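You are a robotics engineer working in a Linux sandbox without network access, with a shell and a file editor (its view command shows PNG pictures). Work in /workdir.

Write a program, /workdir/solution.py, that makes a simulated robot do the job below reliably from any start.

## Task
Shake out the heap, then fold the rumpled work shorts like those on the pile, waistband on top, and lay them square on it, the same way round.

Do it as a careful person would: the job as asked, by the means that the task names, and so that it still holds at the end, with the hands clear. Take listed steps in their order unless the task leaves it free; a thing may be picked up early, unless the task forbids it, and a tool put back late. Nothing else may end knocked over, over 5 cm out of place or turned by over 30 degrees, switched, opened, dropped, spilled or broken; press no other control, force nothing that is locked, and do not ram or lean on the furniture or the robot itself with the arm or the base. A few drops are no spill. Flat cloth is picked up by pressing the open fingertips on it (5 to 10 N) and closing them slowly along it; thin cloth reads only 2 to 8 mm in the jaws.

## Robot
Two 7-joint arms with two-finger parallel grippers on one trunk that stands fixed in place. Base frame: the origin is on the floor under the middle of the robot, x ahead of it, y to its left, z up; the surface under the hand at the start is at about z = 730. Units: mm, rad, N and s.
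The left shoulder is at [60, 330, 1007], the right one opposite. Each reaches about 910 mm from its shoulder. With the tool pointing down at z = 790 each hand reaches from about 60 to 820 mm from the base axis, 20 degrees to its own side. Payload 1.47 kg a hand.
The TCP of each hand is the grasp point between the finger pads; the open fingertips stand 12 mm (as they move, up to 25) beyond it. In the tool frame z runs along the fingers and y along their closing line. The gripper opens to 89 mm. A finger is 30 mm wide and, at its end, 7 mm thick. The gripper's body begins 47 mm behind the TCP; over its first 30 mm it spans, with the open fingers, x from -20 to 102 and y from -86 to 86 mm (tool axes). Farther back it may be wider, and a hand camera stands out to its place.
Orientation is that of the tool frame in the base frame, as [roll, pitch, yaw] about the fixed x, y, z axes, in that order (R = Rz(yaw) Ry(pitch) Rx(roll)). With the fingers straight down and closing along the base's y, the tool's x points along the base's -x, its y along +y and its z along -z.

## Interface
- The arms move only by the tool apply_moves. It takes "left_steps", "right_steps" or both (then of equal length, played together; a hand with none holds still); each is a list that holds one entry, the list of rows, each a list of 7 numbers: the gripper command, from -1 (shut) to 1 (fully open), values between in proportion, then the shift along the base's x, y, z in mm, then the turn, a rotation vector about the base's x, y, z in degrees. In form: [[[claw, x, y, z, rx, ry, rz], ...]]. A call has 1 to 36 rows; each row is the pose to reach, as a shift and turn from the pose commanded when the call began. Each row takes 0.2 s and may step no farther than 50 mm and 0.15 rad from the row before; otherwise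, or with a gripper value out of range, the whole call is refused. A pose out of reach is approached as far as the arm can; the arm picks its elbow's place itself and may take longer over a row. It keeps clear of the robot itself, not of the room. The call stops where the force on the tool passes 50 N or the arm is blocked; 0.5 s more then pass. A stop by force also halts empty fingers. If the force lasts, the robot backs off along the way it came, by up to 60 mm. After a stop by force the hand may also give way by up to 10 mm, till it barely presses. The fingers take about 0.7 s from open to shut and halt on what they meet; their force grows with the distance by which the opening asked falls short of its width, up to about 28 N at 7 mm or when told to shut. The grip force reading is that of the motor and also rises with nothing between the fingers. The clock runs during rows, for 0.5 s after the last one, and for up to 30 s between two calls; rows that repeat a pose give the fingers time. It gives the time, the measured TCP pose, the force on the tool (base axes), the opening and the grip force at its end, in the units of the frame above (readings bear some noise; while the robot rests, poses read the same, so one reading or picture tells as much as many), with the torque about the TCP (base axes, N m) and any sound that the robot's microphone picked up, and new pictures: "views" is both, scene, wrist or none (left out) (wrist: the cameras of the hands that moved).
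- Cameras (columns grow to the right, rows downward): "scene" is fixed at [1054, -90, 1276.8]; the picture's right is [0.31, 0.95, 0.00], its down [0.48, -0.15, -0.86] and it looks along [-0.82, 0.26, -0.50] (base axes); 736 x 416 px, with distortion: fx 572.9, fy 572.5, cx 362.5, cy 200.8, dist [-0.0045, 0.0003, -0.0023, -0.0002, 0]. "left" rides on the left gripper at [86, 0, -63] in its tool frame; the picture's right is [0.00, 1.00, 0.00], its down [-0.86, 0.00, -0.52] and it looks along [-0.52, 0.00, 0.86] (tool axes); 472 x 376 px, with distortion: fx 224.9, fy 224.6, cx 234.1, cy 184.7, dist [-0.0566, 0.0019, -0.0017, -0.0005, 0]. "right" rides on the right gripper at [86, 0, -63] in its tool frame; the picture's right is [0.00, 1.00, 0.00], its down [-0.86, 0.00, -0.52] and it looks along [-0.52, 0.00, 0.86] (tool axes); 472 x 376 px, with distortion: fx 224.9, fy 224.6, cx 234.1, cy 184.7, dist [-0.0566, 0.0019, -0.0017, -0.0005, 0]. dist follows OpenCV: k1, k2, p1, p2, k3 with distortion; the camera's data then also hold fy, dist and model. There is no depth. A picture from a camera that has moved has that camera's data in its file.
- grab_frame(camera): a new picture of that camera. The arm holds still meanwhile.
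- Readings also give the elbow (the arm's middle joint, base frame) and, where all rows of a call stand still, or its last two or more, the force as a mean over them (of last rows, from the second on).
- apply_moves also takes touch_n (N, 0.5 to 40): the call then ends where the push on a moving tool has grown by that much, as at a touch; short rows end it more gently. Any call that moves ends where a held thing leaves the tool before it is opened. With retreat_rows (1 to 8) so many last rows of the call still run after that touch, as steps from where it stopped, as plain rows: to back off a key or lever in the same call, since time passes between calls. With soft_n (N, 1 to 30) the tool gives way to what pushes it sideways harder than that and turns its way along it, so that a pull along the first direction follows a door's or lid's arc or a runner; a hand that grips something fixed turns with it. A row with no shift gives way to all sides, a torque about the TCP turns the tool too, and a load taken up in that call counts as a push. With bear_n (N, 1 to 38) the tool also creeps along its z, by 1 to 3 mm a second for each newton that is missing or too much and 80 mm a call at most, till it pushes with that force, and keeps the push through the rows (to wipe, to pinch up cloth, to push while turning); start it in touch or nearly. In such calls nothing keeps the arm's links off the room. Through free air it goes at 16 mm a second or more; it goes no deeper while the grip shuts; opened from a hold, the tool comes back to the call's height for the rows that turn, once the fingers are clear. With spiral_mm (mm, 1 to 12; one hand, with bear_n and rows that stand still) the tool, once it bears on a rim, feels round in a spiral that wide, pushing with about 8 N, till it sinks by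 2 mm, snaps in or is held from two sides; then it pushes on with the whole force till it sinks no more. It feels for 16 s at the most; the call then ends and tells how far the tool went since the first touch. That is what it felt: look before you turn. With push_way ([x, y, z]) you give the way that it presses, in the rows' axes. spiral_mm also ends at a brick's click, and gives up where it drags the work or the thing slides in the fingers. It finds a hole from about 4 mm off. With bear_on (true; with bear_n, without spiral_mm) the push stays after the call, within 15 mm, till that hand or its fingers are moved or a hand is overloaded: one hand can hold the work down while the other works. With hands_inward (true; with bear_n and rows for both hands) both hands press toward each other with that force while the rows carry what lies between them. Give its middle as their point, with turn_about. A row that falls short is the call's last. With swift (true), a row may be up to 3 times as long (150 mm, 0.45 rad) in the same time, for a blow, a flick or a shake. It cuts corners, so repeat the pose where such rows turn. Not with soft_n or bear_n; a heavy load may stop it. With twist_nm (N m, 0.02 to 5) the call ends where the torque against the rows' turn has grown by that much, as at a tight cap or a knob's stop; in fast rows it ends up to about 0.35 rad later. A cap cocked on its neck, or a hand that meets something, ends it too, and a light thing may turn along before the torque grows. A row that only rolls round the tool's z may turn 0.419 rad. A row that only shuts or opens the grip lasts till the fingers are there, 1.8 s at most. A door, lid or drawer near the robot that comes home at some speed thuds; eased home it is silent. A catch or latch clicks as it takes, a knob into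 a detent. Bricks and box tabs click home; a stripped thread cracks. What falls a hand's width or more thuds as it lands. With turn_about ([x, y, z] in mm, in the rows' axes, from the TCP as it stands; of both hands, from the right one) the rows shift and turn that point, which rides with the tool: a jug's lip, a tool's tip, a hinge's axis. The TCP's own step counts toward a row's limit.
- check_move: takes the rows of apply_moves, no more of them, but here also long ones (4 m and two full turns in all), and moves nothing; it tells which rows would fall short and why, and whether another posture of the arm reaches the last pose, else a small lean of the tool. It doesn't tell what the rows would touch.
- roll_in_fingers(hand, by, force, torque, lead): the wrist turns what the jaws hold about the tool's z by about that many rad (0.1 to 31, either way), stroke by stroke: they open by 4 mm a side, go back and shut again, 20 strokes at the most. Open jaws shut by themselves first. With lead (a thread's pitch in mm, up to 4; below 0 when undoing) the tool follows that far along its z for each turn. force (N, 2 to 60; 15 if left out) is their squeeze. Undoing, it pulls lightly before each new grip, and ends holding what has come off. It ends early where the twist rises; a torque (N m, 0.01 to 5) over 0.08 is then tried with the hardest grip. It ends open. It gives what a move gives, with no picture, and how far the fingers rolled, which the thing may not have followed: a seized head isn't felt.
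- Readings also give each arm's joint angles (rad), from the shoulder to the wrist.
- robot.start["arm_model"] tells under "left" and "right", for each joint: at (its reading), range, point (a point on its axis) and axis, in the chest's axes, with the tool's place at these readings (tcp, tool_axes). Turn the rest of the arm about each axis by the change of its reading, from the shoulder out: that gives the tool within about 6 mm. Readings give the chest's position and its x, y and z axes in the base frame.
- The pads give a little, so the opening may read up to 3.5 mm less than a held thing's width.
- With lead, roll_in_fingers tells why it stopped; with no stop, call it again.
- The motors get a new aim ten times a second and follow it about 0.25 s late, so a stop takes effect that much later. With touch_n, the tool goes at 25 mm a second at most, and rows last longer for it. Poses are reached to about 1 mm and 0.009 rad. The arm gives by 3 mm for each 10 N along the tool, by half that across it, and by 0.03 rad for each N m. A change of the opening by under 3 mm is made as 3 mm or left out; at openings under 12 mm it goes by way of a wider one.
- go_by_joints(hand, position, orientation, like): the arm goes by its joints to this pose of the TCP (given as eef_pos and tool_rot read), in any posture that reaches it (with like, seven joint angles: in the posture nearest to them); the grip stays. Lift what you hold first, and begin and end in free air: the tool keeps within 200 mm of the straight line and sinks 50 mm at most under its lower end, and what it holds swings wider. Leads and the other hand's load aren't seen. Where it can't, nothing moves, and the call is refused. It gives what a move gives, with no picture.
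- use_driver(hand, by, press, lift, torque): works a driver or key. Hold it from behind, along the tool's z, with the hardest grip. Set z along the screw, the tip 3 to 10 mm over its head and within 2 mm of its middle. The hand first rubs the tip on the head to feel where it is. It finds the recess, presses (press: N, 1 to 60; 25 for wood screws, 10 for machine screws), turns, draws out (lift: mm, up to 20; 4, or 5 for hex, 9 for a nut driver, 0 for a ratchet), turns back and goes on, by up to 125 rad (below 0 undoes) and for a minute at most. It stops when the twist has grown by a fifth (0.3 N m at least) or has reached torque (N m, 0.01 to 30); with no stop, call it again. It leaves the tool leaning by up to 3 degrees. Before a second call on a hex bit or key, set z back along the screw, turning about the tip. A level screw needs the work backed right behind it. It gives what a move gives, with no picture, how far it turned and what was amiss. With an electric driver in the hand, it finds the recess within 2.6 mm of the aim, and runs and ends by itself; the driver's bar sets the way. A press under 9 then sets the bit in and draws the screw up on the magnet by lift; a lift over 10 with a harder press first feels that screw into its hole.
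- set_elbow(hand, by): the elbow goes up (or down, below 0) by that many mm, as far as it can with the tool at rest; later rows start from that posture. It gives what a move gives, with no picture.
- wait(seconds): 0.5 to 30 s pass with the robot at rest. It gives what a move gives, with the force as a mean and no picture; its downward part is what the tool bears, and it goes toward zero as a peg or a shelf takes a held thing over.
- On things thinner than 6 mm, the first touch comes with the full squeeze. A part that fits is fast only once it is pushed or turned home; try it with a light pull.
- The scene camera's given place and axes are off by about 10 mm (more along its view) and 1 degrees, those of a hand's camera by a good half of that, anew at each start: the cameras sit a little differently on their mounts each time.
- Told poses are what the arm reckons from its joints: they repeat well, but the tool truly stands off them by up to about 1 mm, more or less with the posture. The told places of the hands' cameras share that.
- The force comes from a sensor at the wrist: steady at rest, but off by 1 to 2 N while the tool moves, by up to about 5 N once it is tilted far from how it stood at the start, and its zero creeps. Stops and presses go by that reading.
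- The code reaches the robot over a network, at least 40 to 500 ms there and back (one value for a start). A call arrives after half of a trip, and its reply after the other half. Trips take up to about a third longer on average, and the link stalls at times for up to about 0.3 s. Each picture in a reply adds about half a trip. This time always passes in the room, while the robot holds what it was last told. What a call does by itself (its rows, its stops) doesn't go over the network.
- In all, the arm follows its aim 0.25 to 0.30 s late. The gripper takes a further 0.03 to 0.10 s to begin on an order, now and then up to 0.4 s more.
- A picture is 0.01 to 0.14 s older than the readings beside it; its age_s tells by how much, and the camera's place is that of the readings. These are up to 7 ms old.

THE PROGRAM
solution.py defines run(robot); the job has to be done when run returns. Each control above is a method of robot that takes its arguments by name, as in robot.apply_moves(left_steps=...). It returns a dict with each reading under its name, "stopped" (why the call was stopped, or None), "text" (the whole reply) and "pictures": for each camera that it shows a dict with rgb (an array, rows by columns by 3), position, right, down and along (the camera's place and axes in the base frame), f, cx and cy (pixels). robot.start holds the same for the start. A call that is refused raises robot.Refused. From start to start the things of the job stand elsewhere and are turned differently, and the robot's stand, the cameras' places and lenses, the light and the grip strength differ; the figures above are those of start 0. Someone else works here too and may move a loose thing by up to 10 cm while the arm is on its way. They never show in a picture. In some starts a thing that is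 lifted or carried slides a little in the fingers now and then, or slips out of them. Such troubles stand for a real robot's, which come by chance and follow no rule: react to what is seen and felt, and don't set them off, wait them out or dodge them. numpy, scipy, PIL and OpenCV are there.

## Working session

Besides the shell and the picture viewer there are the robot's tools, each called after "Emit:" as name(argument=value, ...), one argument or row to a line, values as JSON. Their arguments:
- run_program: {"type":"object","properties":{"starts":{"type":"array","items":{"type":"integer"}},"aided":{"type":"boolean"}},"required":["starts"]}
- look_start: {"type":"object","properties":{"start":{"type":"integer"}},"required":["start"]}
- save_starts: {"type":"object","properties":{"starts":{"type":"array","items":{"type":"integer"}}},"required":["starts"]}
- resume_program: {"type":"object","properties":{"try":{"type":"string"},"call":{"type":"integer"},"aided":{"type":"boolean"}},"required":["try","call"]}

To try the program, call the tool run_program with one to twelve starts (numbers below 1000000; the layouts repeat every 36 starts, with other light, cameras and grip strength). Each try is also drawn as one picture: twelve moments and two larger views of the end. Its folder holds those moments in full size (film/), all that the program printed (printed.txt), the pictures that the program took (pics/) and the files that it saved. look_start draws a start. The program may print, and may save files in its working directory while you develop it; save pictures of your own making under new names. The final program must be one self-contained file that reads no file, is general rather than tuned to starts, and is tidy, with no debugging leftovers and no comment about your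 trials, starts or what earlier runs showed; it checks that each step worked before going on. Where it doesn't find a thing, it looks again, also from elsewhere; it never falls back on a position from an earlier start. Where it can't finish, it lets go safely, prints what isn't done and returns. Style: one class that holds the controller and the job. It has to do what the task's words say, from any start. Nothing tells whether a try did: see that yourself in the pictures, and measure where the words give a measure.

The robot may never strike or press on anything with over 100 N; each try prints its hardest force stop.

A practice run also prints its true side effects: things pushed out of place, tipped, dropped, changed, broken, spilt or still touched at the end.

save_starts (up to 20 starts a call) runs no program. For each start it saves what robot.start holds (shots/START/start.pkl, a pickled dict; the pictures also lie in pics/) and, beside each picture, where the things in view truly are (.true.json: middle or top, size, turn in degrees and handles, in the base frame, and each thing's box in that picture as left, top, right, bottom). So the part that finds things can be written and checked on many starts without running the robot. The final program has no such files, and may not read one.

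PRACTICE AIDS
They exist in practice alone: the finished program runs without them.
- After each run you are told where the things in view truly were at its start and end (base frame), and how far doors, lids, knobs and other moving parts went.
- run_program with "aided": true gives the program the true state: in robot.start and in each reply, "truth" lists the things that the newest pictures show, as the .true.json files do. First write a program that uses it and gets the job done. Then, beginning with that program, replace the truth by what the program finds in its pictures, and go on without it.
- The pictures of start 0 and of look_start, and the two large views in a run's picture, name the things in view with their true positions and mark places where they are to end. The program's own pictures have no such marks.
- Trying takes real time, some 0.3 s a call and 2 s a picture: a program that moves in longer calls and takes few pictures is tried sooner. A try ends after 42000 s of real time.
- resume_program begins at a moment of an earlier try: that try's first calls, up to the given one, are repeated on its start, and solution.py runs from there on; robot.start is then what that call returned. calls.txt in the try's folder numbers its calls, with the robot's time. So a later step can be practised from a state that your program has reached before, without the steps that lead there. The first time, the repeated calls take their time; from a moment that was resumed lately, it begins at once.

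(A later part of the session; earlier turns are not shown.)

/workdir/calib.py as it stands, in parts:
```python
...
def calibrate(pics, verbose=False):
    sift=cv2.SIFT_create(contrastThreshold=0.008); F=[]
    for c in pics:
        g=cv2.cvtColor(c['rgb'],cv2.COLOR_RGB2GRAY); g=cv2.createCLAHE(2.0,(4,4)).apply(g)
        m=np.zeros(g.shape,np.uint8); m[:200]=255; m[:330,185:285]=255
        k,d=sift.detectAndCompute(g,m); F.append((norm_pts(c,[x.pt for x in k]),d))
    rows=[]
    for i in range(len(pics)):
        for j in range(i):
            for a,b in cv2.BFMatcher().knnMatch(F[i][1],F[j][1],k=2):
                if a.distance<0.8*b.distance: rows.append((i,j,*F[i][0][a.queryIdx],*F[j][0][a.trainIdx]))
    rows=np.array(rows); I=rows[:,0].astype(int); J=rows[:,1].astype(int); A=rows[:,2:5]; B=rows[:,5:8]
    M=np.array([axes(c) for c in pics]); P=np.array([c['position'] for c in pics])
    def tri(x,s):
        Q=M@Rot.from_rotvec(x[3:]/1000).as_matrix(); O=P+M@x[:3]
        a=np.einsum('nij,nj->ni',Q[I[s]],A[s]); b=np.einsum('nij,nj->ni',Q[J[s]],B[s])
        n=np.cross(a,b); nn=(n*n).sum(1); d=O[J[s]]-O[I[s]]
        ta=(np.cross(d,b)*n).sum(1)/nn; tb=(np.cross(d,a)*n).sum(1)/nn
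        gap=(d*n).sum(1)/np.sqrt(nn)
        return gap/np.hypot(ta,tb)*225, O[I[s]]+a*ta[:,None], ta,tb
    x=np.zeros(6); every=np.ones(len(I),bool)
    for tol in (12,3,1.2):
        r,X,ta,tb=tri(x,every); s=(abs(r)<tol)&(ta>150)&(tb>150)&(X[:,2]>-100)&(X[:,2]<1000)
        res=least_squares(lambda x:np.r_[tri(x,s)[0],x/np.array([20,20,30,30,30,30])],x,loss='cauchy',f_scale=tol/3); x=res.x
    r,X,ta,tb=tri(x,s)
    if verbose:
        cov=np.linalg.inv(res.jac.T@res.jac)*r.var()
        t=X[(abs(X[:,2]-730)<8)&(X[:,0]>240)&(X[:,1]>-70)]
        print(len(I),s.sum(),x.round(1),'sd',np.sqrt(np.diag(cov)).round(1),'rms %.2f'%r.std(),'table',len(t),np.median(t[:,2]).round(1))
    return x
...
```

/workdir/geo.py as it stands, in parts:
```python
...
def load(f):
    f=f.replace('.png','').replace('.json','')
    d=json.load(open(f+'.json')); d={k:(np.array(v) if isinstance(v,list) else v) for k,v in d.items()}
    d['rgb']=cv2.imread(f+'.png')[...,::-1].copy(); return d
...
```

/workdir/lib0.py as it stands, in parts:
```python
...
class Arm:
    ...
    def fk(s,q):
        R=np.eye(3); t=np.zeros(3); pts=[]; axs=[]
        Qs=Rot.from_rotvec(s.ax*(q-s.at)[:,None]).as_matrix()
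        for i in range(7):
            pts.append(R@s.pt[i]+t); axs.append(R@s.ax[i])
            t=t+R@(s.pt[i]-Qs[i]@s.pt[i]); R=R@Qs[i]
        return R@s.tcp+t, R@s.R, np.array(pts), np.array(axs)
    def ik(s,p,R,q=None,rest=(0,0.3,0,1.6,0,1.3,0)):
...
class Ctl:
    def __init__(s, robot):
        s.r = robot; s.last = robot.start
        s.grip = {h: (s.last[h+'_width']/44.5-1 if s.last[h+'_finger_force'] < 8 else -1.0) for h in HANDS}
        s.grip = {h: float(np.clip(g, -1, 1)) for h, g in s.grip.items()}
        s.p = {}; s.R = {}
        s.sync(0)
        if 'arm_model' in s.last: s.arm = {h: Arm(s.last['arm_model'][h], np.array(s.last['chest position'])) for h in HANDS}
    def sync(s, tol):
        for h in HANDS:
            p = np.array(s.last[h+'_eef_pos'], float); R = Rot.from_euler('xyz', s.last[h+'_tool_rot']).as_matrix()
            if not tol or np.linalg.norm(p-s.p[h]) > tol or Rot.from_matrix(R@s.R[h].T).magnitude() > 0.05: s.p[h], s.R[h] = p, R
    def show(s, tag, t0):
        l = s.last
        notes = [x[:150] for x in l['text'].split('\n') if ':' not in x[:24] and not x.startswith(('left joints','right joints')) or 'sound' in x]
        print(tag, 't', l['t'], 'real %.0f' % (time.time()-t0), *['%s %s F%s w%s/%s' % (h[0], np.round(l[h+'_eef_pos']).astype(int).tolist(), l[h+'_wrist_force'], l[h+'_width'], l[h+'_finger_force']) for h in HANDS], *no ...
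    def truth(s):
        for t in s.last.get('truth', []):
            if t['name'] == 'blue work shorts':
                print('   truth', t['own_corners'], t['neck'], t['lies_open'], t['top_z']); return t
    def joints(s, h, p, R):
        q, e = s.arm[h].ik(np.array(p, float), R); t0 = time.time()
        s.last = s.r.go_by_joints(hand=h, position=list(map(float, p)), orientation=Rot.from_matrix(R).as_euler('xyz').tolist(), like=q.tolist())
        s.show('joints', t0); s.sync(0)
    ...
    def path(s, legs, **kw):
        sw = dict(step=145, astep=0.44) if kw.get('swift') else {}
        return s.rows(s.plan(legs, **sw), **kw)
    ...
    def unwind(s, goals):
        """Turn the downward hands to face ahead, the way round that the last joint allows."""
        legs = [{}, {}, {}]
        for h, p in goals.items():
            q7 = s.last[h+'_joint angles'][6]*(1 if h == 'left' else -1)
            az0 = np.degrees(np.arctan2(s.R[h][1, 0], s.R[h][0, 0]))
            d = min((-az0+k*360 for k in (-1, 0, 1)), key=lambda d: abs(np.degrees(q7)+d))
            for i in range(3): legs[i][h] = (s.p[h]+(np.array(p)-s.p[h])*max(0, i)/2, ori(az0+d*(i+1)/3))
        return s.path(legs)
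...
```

View /workdir/tmp/a.png

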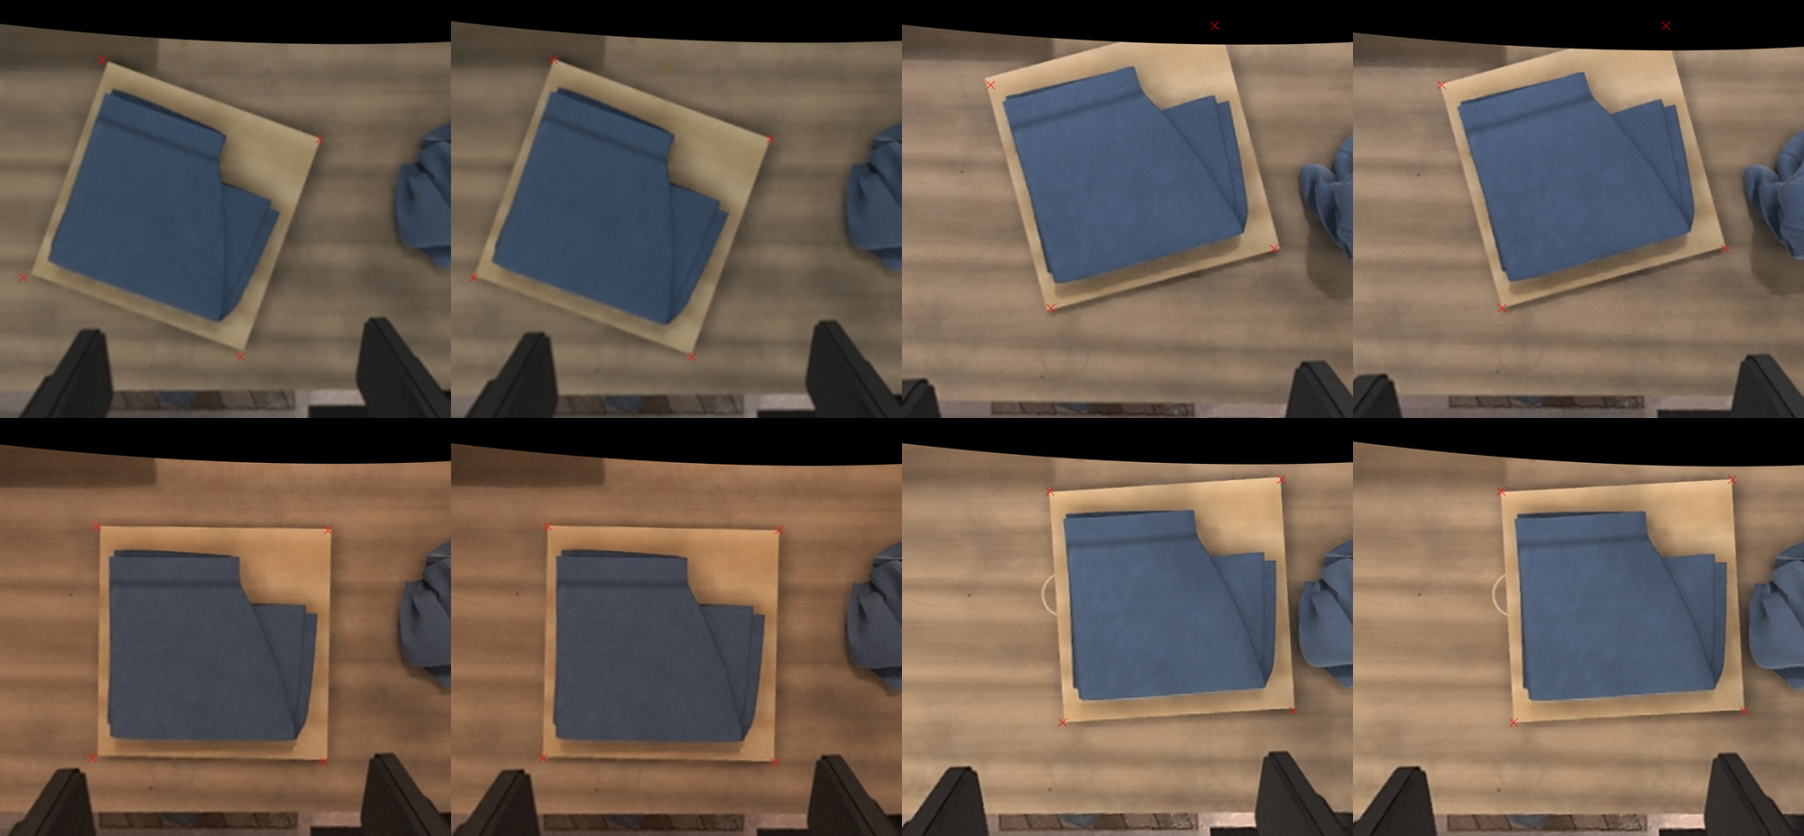

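```bash
cd /workdir
cat > core.py <<'E'
"""Shakes out a heap of shorts, folds them like those on the pile and lays them on it."""
import cv2
import numpy as np
from scipy import ndimage
from scipy.optimize import least_squares
from scipy.spatial.transform import Rotation

HANDS = ("left", "right")
DOWN = np.diag([1.0, -1.0, -1.0])
CELL = 2.0                                    # mm per cell of the map of the table
MAP_X, MAP_Y = np.arange(140, 1020, CELL), np.arange(-260, 1000, CELL)
GRID = np.stack(np.meshgrid(MAP_X, MAP_Y, indexing="ij"), -1)
OPEN, SHUT = 1.0, -1.0


class Unfinished(Exception):
    pass


def unit(v):
    v = np.asarray(v, float)
    return v / max(np.linalg.norm(v), 1e-9)


def heading(v):
    return float(np.degrees(np.arctan2(v[1], v[0])))


def toward(angle):
    return np.array([np.cos(np.radians(angle)), np.sin(np.radians(angle))])


def wrap(angle, period=360.0):
    return (angle + period / 2) % period - period / 2


def cells(points):
    """Row and column in the map of points on the table."""
    return (np.asarray(points, float)[..., :2] - GRID[0, 0]) / CELL


def fill(polygon):
    mask = np.zeros(GRID.shape[:2], np.uint8)
    cv2.fillPoly(mask, [np.round(cells(polygon)[:, ::-1] * 16).astype(np.int32)], 1, shift=4)
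    return mask > 0


def outline(mask):
    rims = cv2.findContours(mask.astype(np.uint8), cv2.RETR_EXTERNAL, cv2.CHAIN_APPROX_NONE)[0]
    return max(rims, key=len)[:, 0, ::-1] * CELL + GRID[0, 0]


class ShortsFolder:
    def __init__(self, robot):
        self.robot = robot
        self.reading = robot.start
        self.model = robot.start["arm_model"]
        self.shoulder = {h: np.add(self.model[h]["point"][0], robot.start["chest position"]) for h in HANDS}
        self.table = 730.0
        self.mount = {h: np.zeros(6) for h in HANDS}
        self.pose = {h: np.r_[self.measured(h), OPEN] for h in HANDS}
        self.blue = 0.0
        self.pile_rim = None

    # ---- Motion. A pose is [x, y, z, yaw, lean x, lean y, grip], its angles in degrees. ----

    @staticmethod
    def rotation(pose):
        lean = Rotation.from_rotvec([-pose[5], pose[4], 0], degrees=True).inv()
        return (lean * Rotation.from_euler("z", pose[3], degrees=True)).as_matrix() @ DOWN

    def measured(self, hand):
        place = np.array(self.reading[hand + "_eef_pos"], float)
        axes = Rotation.from_euler("xyz", self.reading[hand + "_tool_rot"]).as_matrix()
        lean = unit(axes[:2, 2]) * np.degrees(np.arccos(np.clip(-axes[2, 2], -1, 1)))
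        upright = self.rotation(np.r_[place, 0, lean]).T @ axes
        roll = np.degrees(self.reading[hand + "_joint angles"][6]) * (1 if hand == "left" else -1)
        guess = heading(place - self.shoulder[hand]) + roll
        return np.r_[place, guess + wrap(-heading(upright[:, 0]) - guess), lean]

    def stretch_of(self, hand, pose):
        """Distance from the shoulder to the wrist in this pose."""
        along = self.rotation(pose)[:, 2]
        out = unit(np.r_[(pose[:3] - self.shoulder[hand])[:2], 0])
        side = unit(np.cross(np.cross(out, [0, 0, 1]), along))
        return np.linalg.norm(pose[:3] - 247 * along - 76 * side - self.shoulder[hand])

    def at(self, hand, place, yaw=None, grip=None):
        """A pose that leans no more than the arm needs to be neither stretched nor cramped."""
        now = self.pose[hand]
        pose = np.r_[place, now[3] if yaw is None else yaw, 0, 0, now[6] if grip is None else grip]
        out = unit((pose[:3] - self.shoulder[hand])[:2])
        options = []
        for lean in np.arange(-30, 92, 2.0):
            pose[4:6] = lean * out
            span = self.stretch_of(hand, pose)
            options.append((max(span - 600, 0) + max(340 - span, 0) + 0.3 * abs(lean), lean))
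        pose[4:6] = min(options)[1] * out
        return pose

    def play(self, rows, **options):
        """Plays equally long lists of poses, one for each hand that moves."""
        views = options.pop("views", "none")
        count = len(next(iter(rows.values())))
        for first in range(0, count, 36):
            steps = {}
            for hand, poses in rows.items():
                start, back = self.pose[hand], self.rotation(self.pose[hand]).T
                steps[hand + "_steps"] = [[
                    [float(np.clip(p[6], -1, 1)), *(p[:3] - start[:3]).tolist(),
                     *Rotation.from_matrix(self.rotation(p) @ back).as_rotvec(degrees=True).tolist()]
                    for p in poses[first:first + 36]]]
            self.reading = self.robot.apply_moves(**steps, **options,
                                                  views=views if first + 36 >= count else "none")
            cut = bool(self.reading["stopped"]) or "out of reach" in self.reading["text"]
            for hand, poses in rows.items():
                self.pose[hand] = poses[first:first + 36][-1].copy()
                real = self.measured(hand)
                if cut or "bear_n" in options or np.linalg.norm(real[:3] - self.pose[hand][:3]) > 8:
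                    self.pose[hand][:6] = real
            if cut:
                return False
        return True

    def move(self, *legs, step=48.0, **options):
        """Goes through legs {hand: pose, "rows": least number of rows} on straight lines."""
        turn = 25.0 if options.get("swift") else 8.0
        now = {h: self.pose[h] for h in HANDS if any(h in leg for leg in legs)}
        rows = {h: [] for h in now}
        for leg in legs:
            change = {h: leg.get(h, now[h]) - now[h] for h in now}
            count = max(max(np.linalg.norm(d[:3]) / leg.get("step", step),
                            (abs(d[3]) + np.linalg.norm(d[4:6])) / turn) for d in change.values())
            count = max(int(np.ceil(count)), leg.get("rows", 1))
            for h in now:
                rows[h] += [now[h] + change[h] * (i + 1) / count for i in range(count)]
                now[h] = now[h] + change[h]
        return self.play(rows, **options)

    def shifted(self, hand, by=(0, 0, 0), grip=None):
        pose = self.pose[hand].copy()
        pose[:3] += by
        if grip is not None:
            pose[6] = grip
        return pose

    def rest_pose(self, hand):
        return self.at(hand, [480, 480, 1100] if hand == "left" else [480, -260, 1050], 0, OPEN)

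    def straighten(self, hand):
        """Brings the elbow into the upright plane of the arm."""
        pose = self.pose[hand]
        side = 1 if hand == "left" else -1
        bearing = heading(pose[:3] - self.shoulder[hand])
        like = list(self.reading[hand + "_joint angles"])
        if abs(like[2]) < 0.35:
            return
        like[0], like[2], like[4] = -side * np.radians(bearing), 0.0, 0.0
        like[6] = side * np.radians(pose[3] - bearing)
        try:
            self.reading = self.robot.go_by_joints(
                hand=hand, position=pose[:3].tolist(), like=[float(q) for q in like],
                orientation=Rotation.from_matrix(self.rotation(pose)).as_euler("xyz").tolist())
        except self.robot.Refused:
            return
        self.pose[hand][:6] = self.measured(hand)

    def rest(self):
        self.move({h: self.rest_pose(h) for h in HANDS})
        for hand in HANDS:
            self.straighten(hand)

    # ---- Cameras ----

    def eye(self, place, yaw=0.0, lean=(25, 0)):
        """The pose that puts the hand's camera at this place."""
        pose = np.r_[place, yaw, lean, OPEN]
        pose[:3] -= self.rotation(pose) @ [86, 0, -63]
        return pose

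    def look(self, **poses):
        self.move(poses, {"rows": 2}, views="wrist")
        pictures = self.reading["pictures"]
        return {h: dict(pictures[h] if h in pictures else self.robot.grab_frame(camera=h)["pictures"][h], hand=h)
                for h in poses}

    def frame(self, picture, mount=None):
        """The camera's true place and axes."""
        mount = self.mount[picture["hand"]] if mount is None else mount
        axes = np.column_stack([picture["right"], picture["down"], picture["along"]])
        return picture["position"] + axes @ mount[:3], axes @ Rotation.from_rotvec(mount[3:] / 1000).as_matrix()

    def project(self, picture, points):
        place, axes = self.frame(picture)
        local = (points - place) @ axes
        x, y = np.moveaxis(local[..., :2] / np.maximum(local[..., 2:], 1), -1, 0)
        k1, k2, p1, p2, k3 = picture["dist"]
        r2 = np.minimum(x * x + y * y, 4)
        gain = 1 + r2 * (k1 + r2 * (k2 + r2 * k3))
        u = picture["f"] * (x * gain + 2 * p1 * x * y + p2 * (r2 + 2 * x * x)) + picture["cx"]
        v = picture["fy"] * (y * gain + p1 * (r2 + 2 * y * y) + 2 * p2 * x * y) + picture["cy"]
        return u.astype(np.float32), v.astype(np.float32)

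    @staticmethod
    def clear_of_fingers(picture):
        height, width = picture["rgb"].shape[:2]
        mask = np.zeros((height, width), np.uint8)
        mask[2:int(0.53 * height), 2:-2] = 255
        mask[2:int(0.86 * height), int(0.39 * width):int(0.61 * width)] = 255
        return mask

    def calibrate(self, pictures):
        """Finds how a camera sits on its mount from features seen in several of its pictures.

        Returns the places of those features."""
        sift, found = cv2.SIFT_create(contrastThreshold=0.008), []
        for pic in pictures:
            grey = cv2.createCLAHE(2.0, (4, 4)).apply(cv2.cvtColor(pic["rgb"], cv2.COLOR_RGB2GRAY))
            keys, marks = sift.detectAndCompute(grey, self.clear_of_fingers(pic))
            lens = np.array([[pic["f"], 0, pic["cx"]], [0, pic["fy"], pic["cy"]], [0, 0, 1]])
            flat = cv2.undistortPoints(np.array([[k.pt] for k in keys]), lens, np.array(pic["dist"], float))
            found.append((np.c_[flat[:, 0], np.ones(len(keys))], marks))
        pairs = np.array([(i, j, *found[i][0][a.queryIdx], *found[j][0][a.trainIdx])
                          for i in range(len(found)) for j in range(i)
                          for a, b in cv2.BFMatcher().knnMatch(found[i][1], found[j][1], k=2)
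                          if a.distance < 0.8 * b.distance])

        def cross(mount, pairs):
            places, axes = map(np.array, zip(*(self.frame(pic, mount) for pic in pictures)))
            i, j = pairs[:, :2].astype(int).T
            a, b = np.einsum("nij,nj->ni", axes[i], pairs[:, 2:5]), np.einsum("nij,nj->ni", axes[j], pairs[:, 5:])
            normal, base = np.cross(a, b), places[j] - places[i]
            size = (normal ** 2).sum(1) + 1e-12
            far_a, far_b = ((np.cross(base, d) * normal).sum(1) / size for d in (b, a))
            miss = (base * normal).sum(1) / np.sqrt(size) / np.hypot(far_a, far_b) * pictures[0]["f"]
            return miss, places[i] + a * far_a[:, None], np.minimum(far_a, far_b)

        mount = np.zeros(6)
        for limit in (12, 3, 1.2):
            miss, points, far = cross(mount, pairs)
            good = (abs(miss) < limit) & (far > 150) & (points[:, 2] > -100)
            mount = least_squares(lambda m: np.r_[cross(m, pairs[good])[0], m / 20], mount,
                                  loss="cauchy", f_scale=limit / 3).x
        self.mount[pictures[0]["hand"]] = mount
        return cross(mount, pairs[good])[1]

    def top_view(self, picture, height):
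        """The picture's colours on a level plane over the map, and where it shows them."""
        u, v = self.project(picture, np.dstack([GRID, np.full(GRID.shape[:2], height)]))
        colour = cv2.remap(picture["rgb"].astype(np.float32), u, v, cv2.INTER_LINEAR)
        return colour, cv2.remap(self.clear_of_fingers(picture), u, v, cv2.INTER_NEAREST) > 0

    @staticmethod
    def blueness(colour):
        return np.log((colour[..., 2] + 6) / (colour[..., 0] + 6))

    def cloth_map(self, pictures, height, skip_pile=True):
        """Where every picture that shows a cell shows cloth, and where any shows the cell at all."""
        least = np.full(GRID.shape[:2], np.inf)
        for pic in pictures:
            colour, shown = self.top_view(pic, height)
            if skip_pile and self.pile_rim is not None:
                place = self.frame(pic)[0]
                shadow = np.vstack([place[:2] + (self.pile_rim - place[:2]) * (place[2] - height) / (place[2] - z)
                                    for z in (self.table + 10, self.table + 48)])
                hull = cv2.convexHull(shadow.astype(np.float32))[:, 0]
                shown &= ~ndimage.binary_dilation(fill(hull), iterations=3)
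            value = self.blueness(cv2.GaussianBlur(colour, (0, 0), 0.8)) - self.blue_level(pic)
            least = np.where(shown, np.minimum(least, value), least)
        seen = np.isfinite(least)
        return ndimage.binary_opening(seen & (least > 0), iterations=2), seen

    def blue_level(self, picture):
        """The blueness that parts the cloth from the wood in this picture."""
        colour, shown = self.top_view(picture, self.table)
        values = self.blueness(colour)[shown & (GRID[..., 0] > 240) & (GRID[..., 1] > -60)]
        wood, cloth = np.percentile(values, [10, 99])
        for _ in range(3):
            middle = (wood + cloth) / 2
            wood, cloth = np.median(values[values <= middle]), np.median(values[values >= middle])
        return wood + max(0.6 * (cloth - wood), 0.4)

    @staticmethod
    def blobs(mask, least=4000):
        labels, count = ndimage.label(mask)
        parts = [labels == i + 1 for i in range(count)]
        parts = [ndimage.binary_fill_holes(p) for p in parts if p.sum() * CELL ** 2 > least]
        return sorted(parts, key=np.sum, reverse=True)

    def get_bearings(self):
        """Calibrates both hand cameras and finds the table's height and the pile."""
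        self.move({h: self.at(h, [self.pose[h][0], 400 if h == "left" else -180, 1080]) for h in HANDS})
        self.rest()
        views = [self.look(left=self.eye(*a), right=self.eye(*b)) for a, b in (
            (([560, 620, 1180], 0, (25, 0)), ([560, -20, 1180], 20, (18, 15))),
            (([540, 640, 1100], 60, (20, 5)), ([540, -20, 1100], 80, (10, 25))),
            (([620, 440, 1150], -60, (10, -10)), ([580, -20, 1130], -30, (12, 5))),
            (([700, 520, 1100], 0, (0, 5)), ([680, -80, 1100], 20, (-5, 20))),
            (([580, 380, 1200], -10, (35, 5)), ([580, -150, 1150], 30, (25, 30))))]
        points = np.vstack([self.calibrate([v[h] for v in views]) for h in HANDS])
        near = points[(points[:, 0] > 260) & (points[:, 1] > -50) & (abs(points[:, 2] - self.table) < 25), 2]
        self.table = float(max(near, key=lambda z: (abs(near - z) < 3).sum()))
        self.table = float(np.median(near[abs(near - self.table) < 4]))
        self.rest()
        pictures = [v["left"] for v in views]
        parts = self.blobs(self.cloth_map(pictures[:1], self.table + 40)[0], 30000)
        self.pile_rim = outline(max(parts, key=lambda p: GRID[p][:, 1].mean()))

    def survey(self):
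        """Looks at the free part of the table from above and returns the shorts' silhouette."""
        self.move({"right": self.rest_pose("right")})
        self.pictures = [self.look(left=self.eye(place, 0, lean))["left"] for place, lean in (
            ([500, 170, 1230], (10, -5)), ([660, 170, 1230], (22, -5)))]
        mask, self.seen = self.cloth_map(self.pictures, self.table + 6)
        parts = self.blobs(mask, 12000)
        if not parts:
            raise Unfinished("the shorts are not to be seen on the table")
        return parts[0]

    # ---- Handling cloth ----

    def pinch_pose(self, hand, point, across, yaw_wanted=0.0, slack=60):
        """A pose over a point with both fingertips level, closing as nearly along across as the arm can."""
        bearing = heading(np.asarray(point) - self.shoulder[hand][:2])
        options = []
        for off in np.arange(-slack, slack + 1, 10.0):
            for yaw in across + 90 + off + 180 * np.arange(-3, 3):
                if abs(yaw - bearing) > 140:
                    continue
                for lean in np.arange(-35, 36, 5.0):
                    pose = np.r_[point, self.table + 25, yaw, lean * toward(yaw), OPEN]
                    span = self.stretch_of(hand, pose)
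                    cost = (0.5 * abs(off) + 0.6 * abs(lean) + 0.15 * abs(yaw - yaw_wanted)
                            + 5 * max(span - 625, 0) + 0.5 * max(320 - span, 0))
                    options.append((cost, pose))
        cost, pose = min(options, key=lambda option: option[0])
        return pose, cost

    def tip_at(self, pose, point, height):
        """The pose, moved so that the shut fingertips' lower edge is at this point and height."""
        pose = pose.copy()
        axes = self.rotation(pose)
        pose[:3] = np.r_[point, height + 10 * abs(axes[2, 0])] - 22 * axes[:, 2]
        return pose

    def pinch(self, grips, opening=60.0, clear=110.0, press=7.0):
        """Presses the open fingers on the cloth and shuts them; grips is {hand: (point, pose)}."""
        def over(height):
            return {h: np.r_[self.tip_at(pose, point, self.table + height)[:6], opening / 44.5 - 1]
                    for h, (point, pose) in grips.items()}
        high = {h: self.at(h, p[:3] + [0, 0, 60], p[3], p[6]) for h, p in over(clear).items()}
        self.move(high, over(clear))
        self.move(over(14))
        self.move({h: self.shifted(h) for h in grips}, {"rows": 2}, bear_n=press)
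        self.move(dict({h: self.shifted(h, grip=SHUT) for h in grips}, rows=5), bear_n=press)
        return all(self.holds(h) for h in grips)

    def holds(self, hand):
        return self.reading[hand + "_width"] > 1.2

    def let_go(self, hands, away=(0, 0, 110)):
        self.move(dict({h: self.shifted(h, grip=0.3) for h in hands}, rows=2), {"rows": 1},
                  {h: self.shifted(h, away, 0.3) for h in hands})

    def shake(self, hands):
        """Shakes what the hands hold up and down and to and fro."""
        legs = [{h: self.shifted(h, by) for h in hands}
                for by in ((0, 0, -110), (0, 0, 0), (0, 0, -110), (0, 0, 0), (70, 0, -20), (-30, 0, 0), (0, 0, 0))]
        self.move(*legs, {"rows": 2}, step=140, swift=True)

    def carry(self, *stations, step=48.0, **options):
        """Moves through stations {hand: (place, yaw)}, leaning the hands on the way as their reach asks."""
        now = {h: self.pose[h][:4] for h in stations[0]}
        legs = []
        for station in stations:
            goal = {h: np.r_[place, now[h][3] if yaw is None else yaw] for h, (place, yaw) in station.items()}
            count = int(np.ceil(max(np.linalg.norm((goal[h] - now[h])[:3]) for h in now) / (2.9 * step) + 1e-6))
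            for i in range(count):
                between = {h: now[h] + (goal[h] - now[h]) * (i + 1) / count for h in now}
                legs.append({h: self.at(h, p[:3], p[3]) for h, p in between.items()})
            now = goal
        return self.move(*legs, step=step, **options)

    @staticmethod
    def corner(mask, near, outward, radius=70.0, inset=22.0):
        """The grip point inside the silhouette's outermost point close to near, and the way out there."""
        rim = outline(mask)
        gap = np.linalg.norm(rim - near, axis=1)
        rim = rim[gap < gap.min() + radius]
        tip = rim[np.argmax(rim @ outward)]
        out = unit(tip - GRID[mask & (np.linalg.norm(GRID - tip, axis=2) < 55)].mean(0))
        return tip - inset * out, out
E
cat > dev.py <<'E'


import os, pickle, time, json
class Tap:
    def __init__(s, robot, owner):
        s.r = robot; s.start = robot.start; s.Refused = robot.Refused; s.n = 0; s.o = owner; s.truth = None; s.t0 = time.time()
    def __getattr__(s, name):
        def call(**kw):
            t0 = time.time(); s.n += 1
            try: l = getattr(s.r, name)(**kw)
            except s.Refused as e:
                s.o.log('REFUSED', s.n, name, e); raise
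            if name == 'check_move': return l
            for t in l.get('truth') or []:
                if t['name'] == 'blue work shorts': s.truth = t
            if 't' not in l: return l
            notes = [x[:170] for x in l['text'].split('\n') if (':' not in x[:26] and not x.startswith(('left joints', 'right joints'))) or 'sound' in x]
            opts = {k: v for k, v in kw.items() if not k.endswith('_steps') and k not in ('views', 'like', 'position', 'orientation')}
            s.o.log('#%d' % s.n, name[:5], opts or '', 't%.1f' % l['t'], 'r%.0f' % (time.time()-t0), *['%s%s F%s w%s/%.0f e%d q%s' % (h[0], np.round(l[h+'_eef_pos']).astype(int).tolist(), l[h+'_wrist_force'], l[h+'_width'], l[h+'_finger_force'], l[h+'_elbow'][1], np.round(np.array(l[h+'_joint angles'])[[2,4,6]], 1).tolist()) for h in HANDS if h+'_steps' in kw or kw.get('hand') == h], *notes)
            return l
        return call

class Dev(ShortsFolder):
    KEEP = ('robot', 'reading', 'pictures')
    def __init__(s, robot, state=None):
        s.k = 0
        tap = Tap(robot, s)
        if state is None: super().__init__(tap)
        else:
            s.__dict__.update(pickle.load(open(state, 'rb'))); s.robot = tap; s.reading = robot.start; tap.n = s.calls
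    def log(s, *a):
        with open('log.txt', 'a') as f: print(*a, file=f)
    def note(s, *a):
        s.log('==', *a); print(*a, flush=True)
    def save(s, tag=''):
        s.calls = s.robot.n
        pickle.dump({k: v for k, v in s.__dict__.items() if k not in s.KEEP}, open('state_%d.pkl' % s.calls, 'wb'))
        s.log('== saved', tag, 'call', s.calls)
    def draw(s, tag, mask=None, marks=(), polys=(), pictures=None, height=None):
        pictures = pictures or s.pictures
        tot = np.zeros(GRID.shape[:2]+(3,)); W = np.zeros(GRID.shape[:2])
        for p in pictures:
            c, sh = s.top_view(p, height or s.table+6); w = sh*(1e-12+ndimage.distance_transform_edt(sh)**3); tot += c*w[..., None]; W += w
        im = np.clip(tot/np.maximum(W, 1e-13)[..., None]*1.35, 0, 255).astype(np.uint8)
        px = lambda p: tuple(int(round(v)) for v in cells(p)[::-1])
        if mask is not None and mask.any():
            for p in outline(mask)[::4]: im[px(p)[::-1]] = (255, 255, 0)
        for poly in polys: cv2.polylines(im, [np.array([px(p) for p in poly])], True, (0, 255, 255), 1)
        t = s.robot.truth
        if t:
            for p, col in zip(t['own_corners']+[t['neck']], [(255, 0, 0), (255, 128, 0), (0, 255, 0), (0, 160, 0), (255, 255, 255)]): cv2.circle(im, px(p), 3, col, -1)
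        for p in marks: cv2.drawMarker(im, px(p), (255, 0, 255), cv2.MARKER_TILTED_CROSS, 10, 2)
        s.k += 1
        im = np.ascontiguousarray(im[::-1, ::-1, ::-1])
        cv2.putText(im, '%s c%d %s' % (tag, s.robot.n, t['lies_open'] if t else ''), (im.shape[1]-330, im.shape[0]-6), 0, 0.5, (255, 255, 255), 1, cv2.LINE_AA)
        cv2.imwrite('top_%02d.png' % s.k, im)
        pickle.dump(dict(mask=mask, truth=t, pictures=pictures, mount=s.mount, table=s.table, pile_rim=s.pile_rim, tag=tag), open('top_%02d.pkl' % s.k, 'wb'))
E
cat > exp.py <<'E'

def spread(s, a, b, taut):
    """a, b: (point, out)"""
    best = None
    for l, r in ((a, b), (b, a)):
        turn = wrap(90-heading(l[0]-r[0]))
        grips = {}; cost = 0.8*abs(turn)
        for h, (p, out) in zip(HANDS, (l, r)):
            pose, c = s.pinch_pose(h, p, heading(out)+90, -turn+(-30 if h == 'left' else 30)); grips[h] = (p, pose); cost += c
        if best is None or cost < best[0]: best = (cost, turn, grips)
    cost, turn, grips = best
    s.log('pair', cost, turn, grips)
    ok = s.pinch(grips)
    gap = np.linalg.norm(a[0]-b[0]); s.note('pinched', ok, round(gap), s.reading['left_width'], s.reading['right_width'])
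    gap = min(gap, 440)
    yaw = {h: np.clip(s.pose[h][3]+turn, -100, 100) for h in HANDS}
    side = {'left': 1, 'right': -1}
    def st(x, z): return {h: ([x, 150+side[h]*gap/2, z], yaw[h]) for h in HANDS}
    s.carry({h: (s.pose[h][:3]+[0, 0, 150], None) for h in HANDS}, st(520, 1150), st(560, 1330))
    if taut:
        s.move({h: s.shifted(h, [0, side[h]*(490-gap)/2, 0]) for h in HANDS}, touch_n=4)
        gap = s.pose['left'][1]-s.pose['right'][1]-8; s.note('gap', round(gap))
    s.shake(HANDS)
    s.carry(st(770, 1320), views='scene')
    s.carry(st(260, 775))
    held = [s.pose[h][:2].copy() for h in HANDS]
    s.let_go(HANDS)
    return held

def run(robot):
    s = Dev(robot)
    s.get_bearings(); s.note('table', s.table, os.getcwd(), os.path.exists('/workdir/core.py'))
    m = s.survey(); s.save()
    cen = GRID[m].mean(0); rim = outline(m); far = rim[np.argmax(np.linalg.norm(rim-cen, axis=1))]
    p, out = s.corner(m, far, unit(far-cen)); s.draw('heap', m, [p])
    pose, c = s.pinch_pose('left', p, heading(out)+90)
    ok = s.pinch({'left': (p, pose)}, 70, 150); s.note('pinched', ok, s.reading['left_width'])
    s.carry({'left': ([*p, 950], None)}, {'left': ([600, 150, 1400], 0)})
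    s.shake(['left'])
    s.carry({'left': ([780, 130, 1360], None)}, {'left': ([270, 130, 790], None)})
    held = [s.pose['left'][:2].copy()]
    s.let_go(['left'])
    for k in range(3):
        m = s.survey(); s.save()
        rim = outline(m); cen = GRID[m].mean(0)
        far = rim[np.argmax(np.min([np.linalg.norm(rim-h, axis=1) for h in held], 0))]
        a = s.corner(m, far, unit(far-cen), 30)
        h = min(held, key=lambda h: np.linalg.norm(h-far))
        b = s.corner(m, h, unit(h-cen), 50)
        s.draw('round%d' % k, m, [a[0], b[0]])
        held = spread(s, a, b, k > 0)
    m = s.survey(); s.save(); s.draw('end', m)
    s.note('real', round(time.time()-s.robot.t0))
E
cat > mk.sh <<'E'
cat core.py dev.py exp.py > solution.py; python3 -m py_compile solution.py; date
E
cat > fake.py <<'E'
"""kinematic dry run of solution.py with recorded pictures: checks row limits, reach and crashes"""
import sys, pickle, numpy as np, runpy, os
from scipy.spatial.transform import Rotation as Rot
sys.path.insert(0,'/workdir')
import core
s=pickle.load(open('/workdir/shots/0/start.pkl','rb'))
class R: start=s
f=core.ShortsFolder(R)
for h in core.HANDS:
    print(f.pose[h].round(1), np.abs(f.rotation(f.pose[h])-Rot.from_euler('xyz',s[h+'_tool_rot']).as_matrix()).max())
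p=np.array([500,200,900,40,20,-10,1.]); print(f.rotation(p).round(2))
f.reading=dict(s); f.reading['left_tool_rot']=Rot.from_matrix(f.rotation(p)).as_euler('xyz'); f.reading['left_joint angles']=[0]*7; print(f.measured('left'))
from lib0 import Arm
A={h:Arm(s['arm_model'][h],np.array([0,0,1007.])) for h in core.HANDS}
def chk(h,p):
    q,e=A[h].ik(p[:3],f.rotation(p)); pts=A[h].fk(q)[2]; print(h,p.round(),q.round(2),round(e,1),round(np.linalg.norm(pts[4]-pts[0])),round(f.stretch_of(h,p)))
for h,pl in [('left',[600,150,1400]),('left',[780,130,1360]),('left',[270,130,790]),('left',[770,390,1320]),('right',[770,-90,1320]),('right',[770,50,1320]),('left',[260,390,775]),('right',[260,-90,775])]:
    chk(h,f.at(h,pl,0))
for a in (([500, 170, 1230],0,(10, -5)), ([660, 170, 1230],0,(22, -5))): chk('left',f.eye(*a))
for a,b in (
            (([560, 620, 1180], 0, (25, 0)), ([560, -20, 1180], 20, (18, 15))),
            (([540, 640, 1100], 60, (20, 5)), ([540, -20, 1100], 80, (10, 25))),
            (([620, 440, 1150], -60, (10, -10)), ([580, -20, 1130], -30, (12, 5))),
            (([700, 520, 1100], 0, (0, 5)), ([680, -80, 1100], 20, (-5, 20))),
            (([580, 380, 1200], -10, (35, 5)), ([580, -150, 1150], 30, (25, 30)))):
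    chk('left',f.eye(*a)); chk('right',f.eye(*b))
import time; t=time.time(); print(f.pinch_pose('left',np.array([820.,200]),90),time.time()-t); t=time.time(); f.at('left',[500,200,900]); print(time.time()-t)
E
python3 fake.py
```

```text
[ 3.7940e+02  2.6480e+02  1.0605e+03 -1.8000e+02  0.0000e+00  1.0000e-01
  1.0000e+00] 2.3429175266542757e-14
[ 3.8840e+02 -5.1100e+01  1.0485e+03  1.7980e+02 -1.0000e-01  1.0000e-01
  1.0000e+00] 3.871946166467133e-14
[[ 0.74  0.58  0.34]
 [ 0.66 -0.74 -0.17]
 [ 0.15  0.35 -0.92]]
[ 379.4  264.8 1060.5   40.    20.   -10. ]
left [ 6.0e+02  1.5e+02  1.4e+03  0.0e+00  4.7e+01 -1.6e+01  1.0e+00] [ 0.32 -0.04  0.    1.23 -0.    1.08  0.32] 0.0 594 594
left [ 7.80e+02  1.30e+02  1.36e+03  0.00e+00  7.10e+01 -2.00e+01  1.00e+00] [ 0.27  0.35 -0.    1.18 -0.    0.32  0.27] 0.0 600 600
left [270. 130. 790.   0. -20.  19.   1.] [0.76 0.13 0.   2.45 0.   1.06 0.76] 0.0 341 341
left [7.70e+02 3.90e+02 1.32e+03 0.00e+00 5.80e+01 5.00e+00 1.00e+00] [-0.08  0.27 -0.    1.2  -0.    0.66 -0.08] 0.0 598 599
right [ 7.70e+02 -9.00e+01  1.32e+03  0.00e+00  6.40e+01  2.20e+01  1.00e+00] [0.33 0.35 0.   1.22 0.   0.38 0.33] 0.0 595 595
right [7.70e+02 5.00e+01 1.32e+03 0.00e+00 7.90e+01 4.20e+01 1.00e+00] [ 0.49  0.6   0.    1.13  0.01 -0.15  0.49] 0.0 607 607
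left [260. 390. 775.   0.  86.  26.   1.] [-1.96 -1.89  3.02  2.8   1.72 -1.63  1.27] 116.7 242 310
right [260. -90. 775.   0. -15. -18.   1.] [0.88 0.17 0.   2.43 0.   0.95 0.88] 0.0 344 344
left [ 4.260e+02  1.640e+02  1.153e+03  0.000e+00  1.000e+01 -5.000e+00
  1.000e+00] [ 0.42 -0.39 -0.    1.94  0.01  1.39  0.42] 0.0 467 467
left [ 6.04e+02  1.63e+02  1.14e+03  0.00e+00  2.20e+01 -5.00e+00  1.00e+00] [ 0.31  0.01 -0.    1.67 -0.04  1.07  0.32] 0.0 523 523
left [5.090e+02 6.200e+02 1.087e+03 0.000e+00 2.500e+01 0.000e+00 1.000e+00] [-0.66 -0.08 -0.01  1.92  0.32  0.98 -0.81] 0.0 471 470
right [ 5.04e+02 -2.90e+01  1.09e+03  2.00e+01  1.80e+01  1.50e+01  1.00e+00] [ 0.58 -0.12 -0.    1.96  0.06  0.89  0.2 ] 0.0 463 463
left [5.22e+02 5.72e+02 1.02e+03 6.00e+01 2.00e+01 5.00e+00 1.00e+00] [-0.51 -0.1  -0.01  2.11  0.13  0.78  0.46] 0.0 427 426
right [ 5.390e+02 -7.000e+01  1.006e+03  8.000e+01  1.000e+01  2.500e+01
  1.000e+00] [ 0.39  0.01  0.    2.05  0.47  0.8  -1.28] 0.0 443 439
left [ 5.900e+02  5.020e+02  1.069e+03 -6.000e+01  1.000e+01 -1.000e+01
  1.000e+00] [-0.42  0.19  0.01  1.56  0.23  1.31 -1.5 ] 0.0 543 543
right [ 5.200e+02  2.900e+01  1.057e+03 -3.000e+01  1.200e+01  5.000e+00
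  1.000e+00] [ 0.69  0.18 -0.    1.62 -0.07  1.12  1.23] 0.0 532 532
left [6.140e+02 5.250e+02 1.037e+03 0.000e+00 0.000e+00 5.000e+00 1.000e+00] [-0.3   0.37 -0.01  1.37 -0.08  1.38 -0.29] 0.0 574 574
right [ 5.940e+02 -8.700e+01  1.038e+03  2.000e+01 -5.000e+00  2.000e+01
  1.000e+00] [ 0.26  0.35  0.04  1.43  0.35  1.36 -0.13] 0.0 566 564
left [ 5.460e+02  4.020e+02  1.101e+03 -1.000e+01  3.500e+01  5.000e+00
  1.000e+00] [-0.15 -0.39 -0.    2.29  0.01  0.62 -0.33] 0.0 382 382
right [ 5.42e+02 -1.49e+02  1.05e+03  3.00e+01  2.50e+01  3.00e+01  1.00e+00] [ 0.33 -0.23 -0.07  2.27  0.64  0.62 -0.7 ] 0.0 387 379
(array([820., 200., 755.,   0.,  20.,   0.,   1.]), np.float64(12.0)) 0.020705461502075195
0.004194498062133789
```

```bash
cd /workdir; python3 - <<'E'
s=open('core.py').read()
s=s.replace("""        options = []
        for lean in np.arange(-30, 92, 2.0):
""","""        options = []
        for lean in np.arange(-30, 1, 2.0) if self.stretch_of(hand, pose) < 340 else np.arange(0, 92, 2.0):
""")
open('core.py','w').write(s)
E
sh mk.sh
```

```text
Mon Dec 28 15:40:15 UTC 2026
```

Emit:
run_program(
  starts=[0,1,2,7,10,13],
  aided=true,
)

```text
start 0: the program ran to its end; ended at 182 s after 61 calls; force stops 0; side effects: none; picture: runs/010_start0/film.png
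truly, at the start (base frame, mm): blue work shorts middle [545.0, 196.0, 763.0], its own corners (two of the hem, then the upper outer ends) [[596.0, 187.0, 731.0], [591.0, 305.0, 731.0], [482.0, 318.0, 733.0], [456.0, 169.0, 733.0]], the middle of its top edge [528.0, 273.0, 731.0], 18% lying open
truly, at the end (base frame, mm): blue work shorts middle [418.0, 98.0, 733.0], its own corners (two of the hem, then the upper outer ends) [[227.0, 399.0, 738.0], [260.0, -67.0, 738.0], [589.0, -88.0, 690.0], [668.0, 237.0, 740.0]], the middle of its top edge [635.0, 51.0, 732.0], 69% lying open
table 731.1269747546322 /workdir/runs/010_start0 True
pinched True 6.7
pinched True 473 8.7 4.1
pinched True 318 5.2 8.4
gap 333
pinched True 448 7.5 8.4
gap 482
real 1289

start 1: the program ran to its end; ended at 207 s after 61 calls; force stops 0; side effects: none; picture: runs/010_start1/film.png
truly, at the start (base frame, mm): blue work shorts middle [544.0, 224.0, 763.0], its own corners (two of the hem, then the upper outer ends) [[494.0, 234.0, 731.0], [499.0, 115.0, 731.0], [607.0, 102.0, 733.0], [634.0, 252.0, 733.0]], the middle of its top edge [562.0, 147.0, 731.0], 18% lying open
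truly, at the end (base frame, mm): blue work shorts middle [370.0, 88.0, 738.0], its own corners (two of the hem, then the upper outer ends) [[218.0, 383.0, 725.0], [364.0, -83.0, 640.0], [495.0, -128.0, 744.0], [580.0, 197.0, 738.0]], the middle of its top edge [524.0, 12.0, 732.0], 54% lying open
table 730.3912518219713 /workdir/runs/010_start1 True
pinched True 8.3
pinched True 551 6.8 4.1
pinched True 314 8.0 6.5
gap 415
pinched True 392 4.8 10.4
gap 482
real 1519

start 2: the program ran to its end; ended at 204 s after 62 calls; force stops 0; side effects: none; picture: runs/010_start2/film.png
truly, at the start (base frame, mm): blue work shorts middle [533.0, 217.0, 763.0], its own corners (two of the hem, then the upper outer ends) [[511.0, 264.0, 731.0], [502.0, 151.0, 731.0], [501.0, 158.0, 761.0], [476.0, 222.0, 732.0]], the middle of its top edge [554.0, 130.0, 782.0], 20% lying open
truly, at the end (base frame, mm): blue work shorts middle [354.0, 164.0, 743.0], its own corners (two of the hem, then the upper outer ends) [[413.0, -84.0, 729.0], [482.0, 459.0, 747.0], [376.0, 369.0, 741.0], [380.0, 10.0, 741.0]], the middle of its top edge [409.0, 178.0, 736.0], 51% lying open
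table 727.3061077019005 /workdir/runs/010_start2 True
pinched True 7.5
pinched True 473 6.5 6.5
pinched False 252 0.0 0.0
gap 482
pinched False 239 0.0 0.0
gap 482
real 1010

start 7: the program ran to its end; ended at 192 s after 61 calls; force stops 0; side effects: none; picture: runs/010_start7/film.png
truly, at the start (base frame, mm): blue work shorts middle [545.0, 196.0, 763.0], its own corners (two of the hem, then the upper outer ends) [[596.0, 187.0, 731.0], [591.0, 305.0, 731.0], [482.0, 318.0, 733.0], [456.0, 169.0, 733.0]], the middle of its top edge [528.0, 273.0, 731.0], 18% lying open; folded blue work shorts middle [522.0, 681.0, 766.0], turned -109.0 degrees; folded blue work shorts middle [525.0, 694.0, 750.0], turned -112.0 degrees; clothes board middle [527.0, 684.0, 736.0], turned -110.0 degrees
truly, at the end (base frame, mm): blue work shorts middle [378.0, 80.0, 731.0], its own corners (two of the hem, then the upper outer ends) [[226.0, 402.0, 732.0], [375.0, -85.0, 630.0], [475.0, -89.0, 656.0], [614.0, 168.0, 753.0]], the middle of its top edge [563.0, 8.0, 732.0], 61% lying open
table 730.09700073093 /workdir/runs/010_start7 True
pinched True 8.0
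pinched True 505 6.6 6.3
pinched True 289 6.6 8.4
gap 312
pinched True 445 5.2 7.7
gap 482
real 1409

start 10: the program ran to its end; ended at 233 s after 62 calls; force stops 0; side effects: none; picture: runs/010_start10/film.png
truly, at the start (base frame, mm): blue work shorts middle [533.0, 217.0, 763.0], its own corners (two of the hem, then the upper outer ends) [[511.0, 264.0, 731.0], [502.0, 151.0, 731.0], [501.0, 158.0, 761.0], [476.0, 222.0, 732.0]], the middle of its top edge [554.0, 130.0, 782.0], 20% lying open; folded blue work shorts middle [516.0, 607.0, 766.0], turned -90.0 degrees; folded blue work shorts middle [508.0, 605.0, 750.0], turned -92.0 degrees; clothes board middle [520.0, 612.0, 736.0], turned -91.0 degrees
truly, at the end (base frame, mm): blue work shorts middle [315.0, 127.0, 746.0], its own corners (two of the hem, then the upper outer ends) [[228.0, 322.0, 747.0], [530.0, 28.0, 732.0], [234.0, 67.0, 753.0], [375.0, 210.0, 769.0]], the middle of its top edge [348.0, 50.0, 755.0], 37% lying open
table 730.4503189110817 /workdir/runs/010_start10 True
pinched True 6.3
pinched True 466 7.2 4.5
pinched True 197 6.3 10.8
gap 203
pinched True 288 11.1 11.1
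gap 342
real 1757

start 13: the program ran to its end; ended at 253 s after 62 calls; force stops 0; side effects: none; picture: runs/010_start13/film.png
truly, at the start (base frame, mm): blue work shorts middle [544.0, 224.0, 763.0], its own corners (two of the hem, then the upper outer ends) [[494.0, 234.0, 731.0], [499.0, 115.0, 731.0], [607.0, 102.0, 733.0], [634.0, 252.0, 733.0]], the middle of its top edge [562.0, 147.0, 731.0], 18% lying open; folded blue work shorts middle [541.0, 641.0, 766.0], turned -97.0 degrees; clothes board middle [545.0, 646.0, 736.0], turned -98.0 degrees; folded blue work shorts middle [534.0, 649.0, 750.0], turned -99.0 degrees
truly, at the end (base frame, mm): blue work shorts middle [390.0, 106.0, 744.0], its own corners (two of the hem, then the upper outer ends) [[239.0, 378.0, 736.0], [694.0, 51.0, 734.0], [276.0, -28.0, 731.0], [289.0, 44.0, 761.0]], the middle of its top edge [264.0, -96.0, 747.0], 54% lying open
table 729.6502216675829 /workdir/runs/010_start13 True
pinched True 9.3
pinched True 432 5.3 7.8
pinched True 293 4.3 4.3
gap 482
pinched True 408 5.9 2.5
gap 482
real 1862
```

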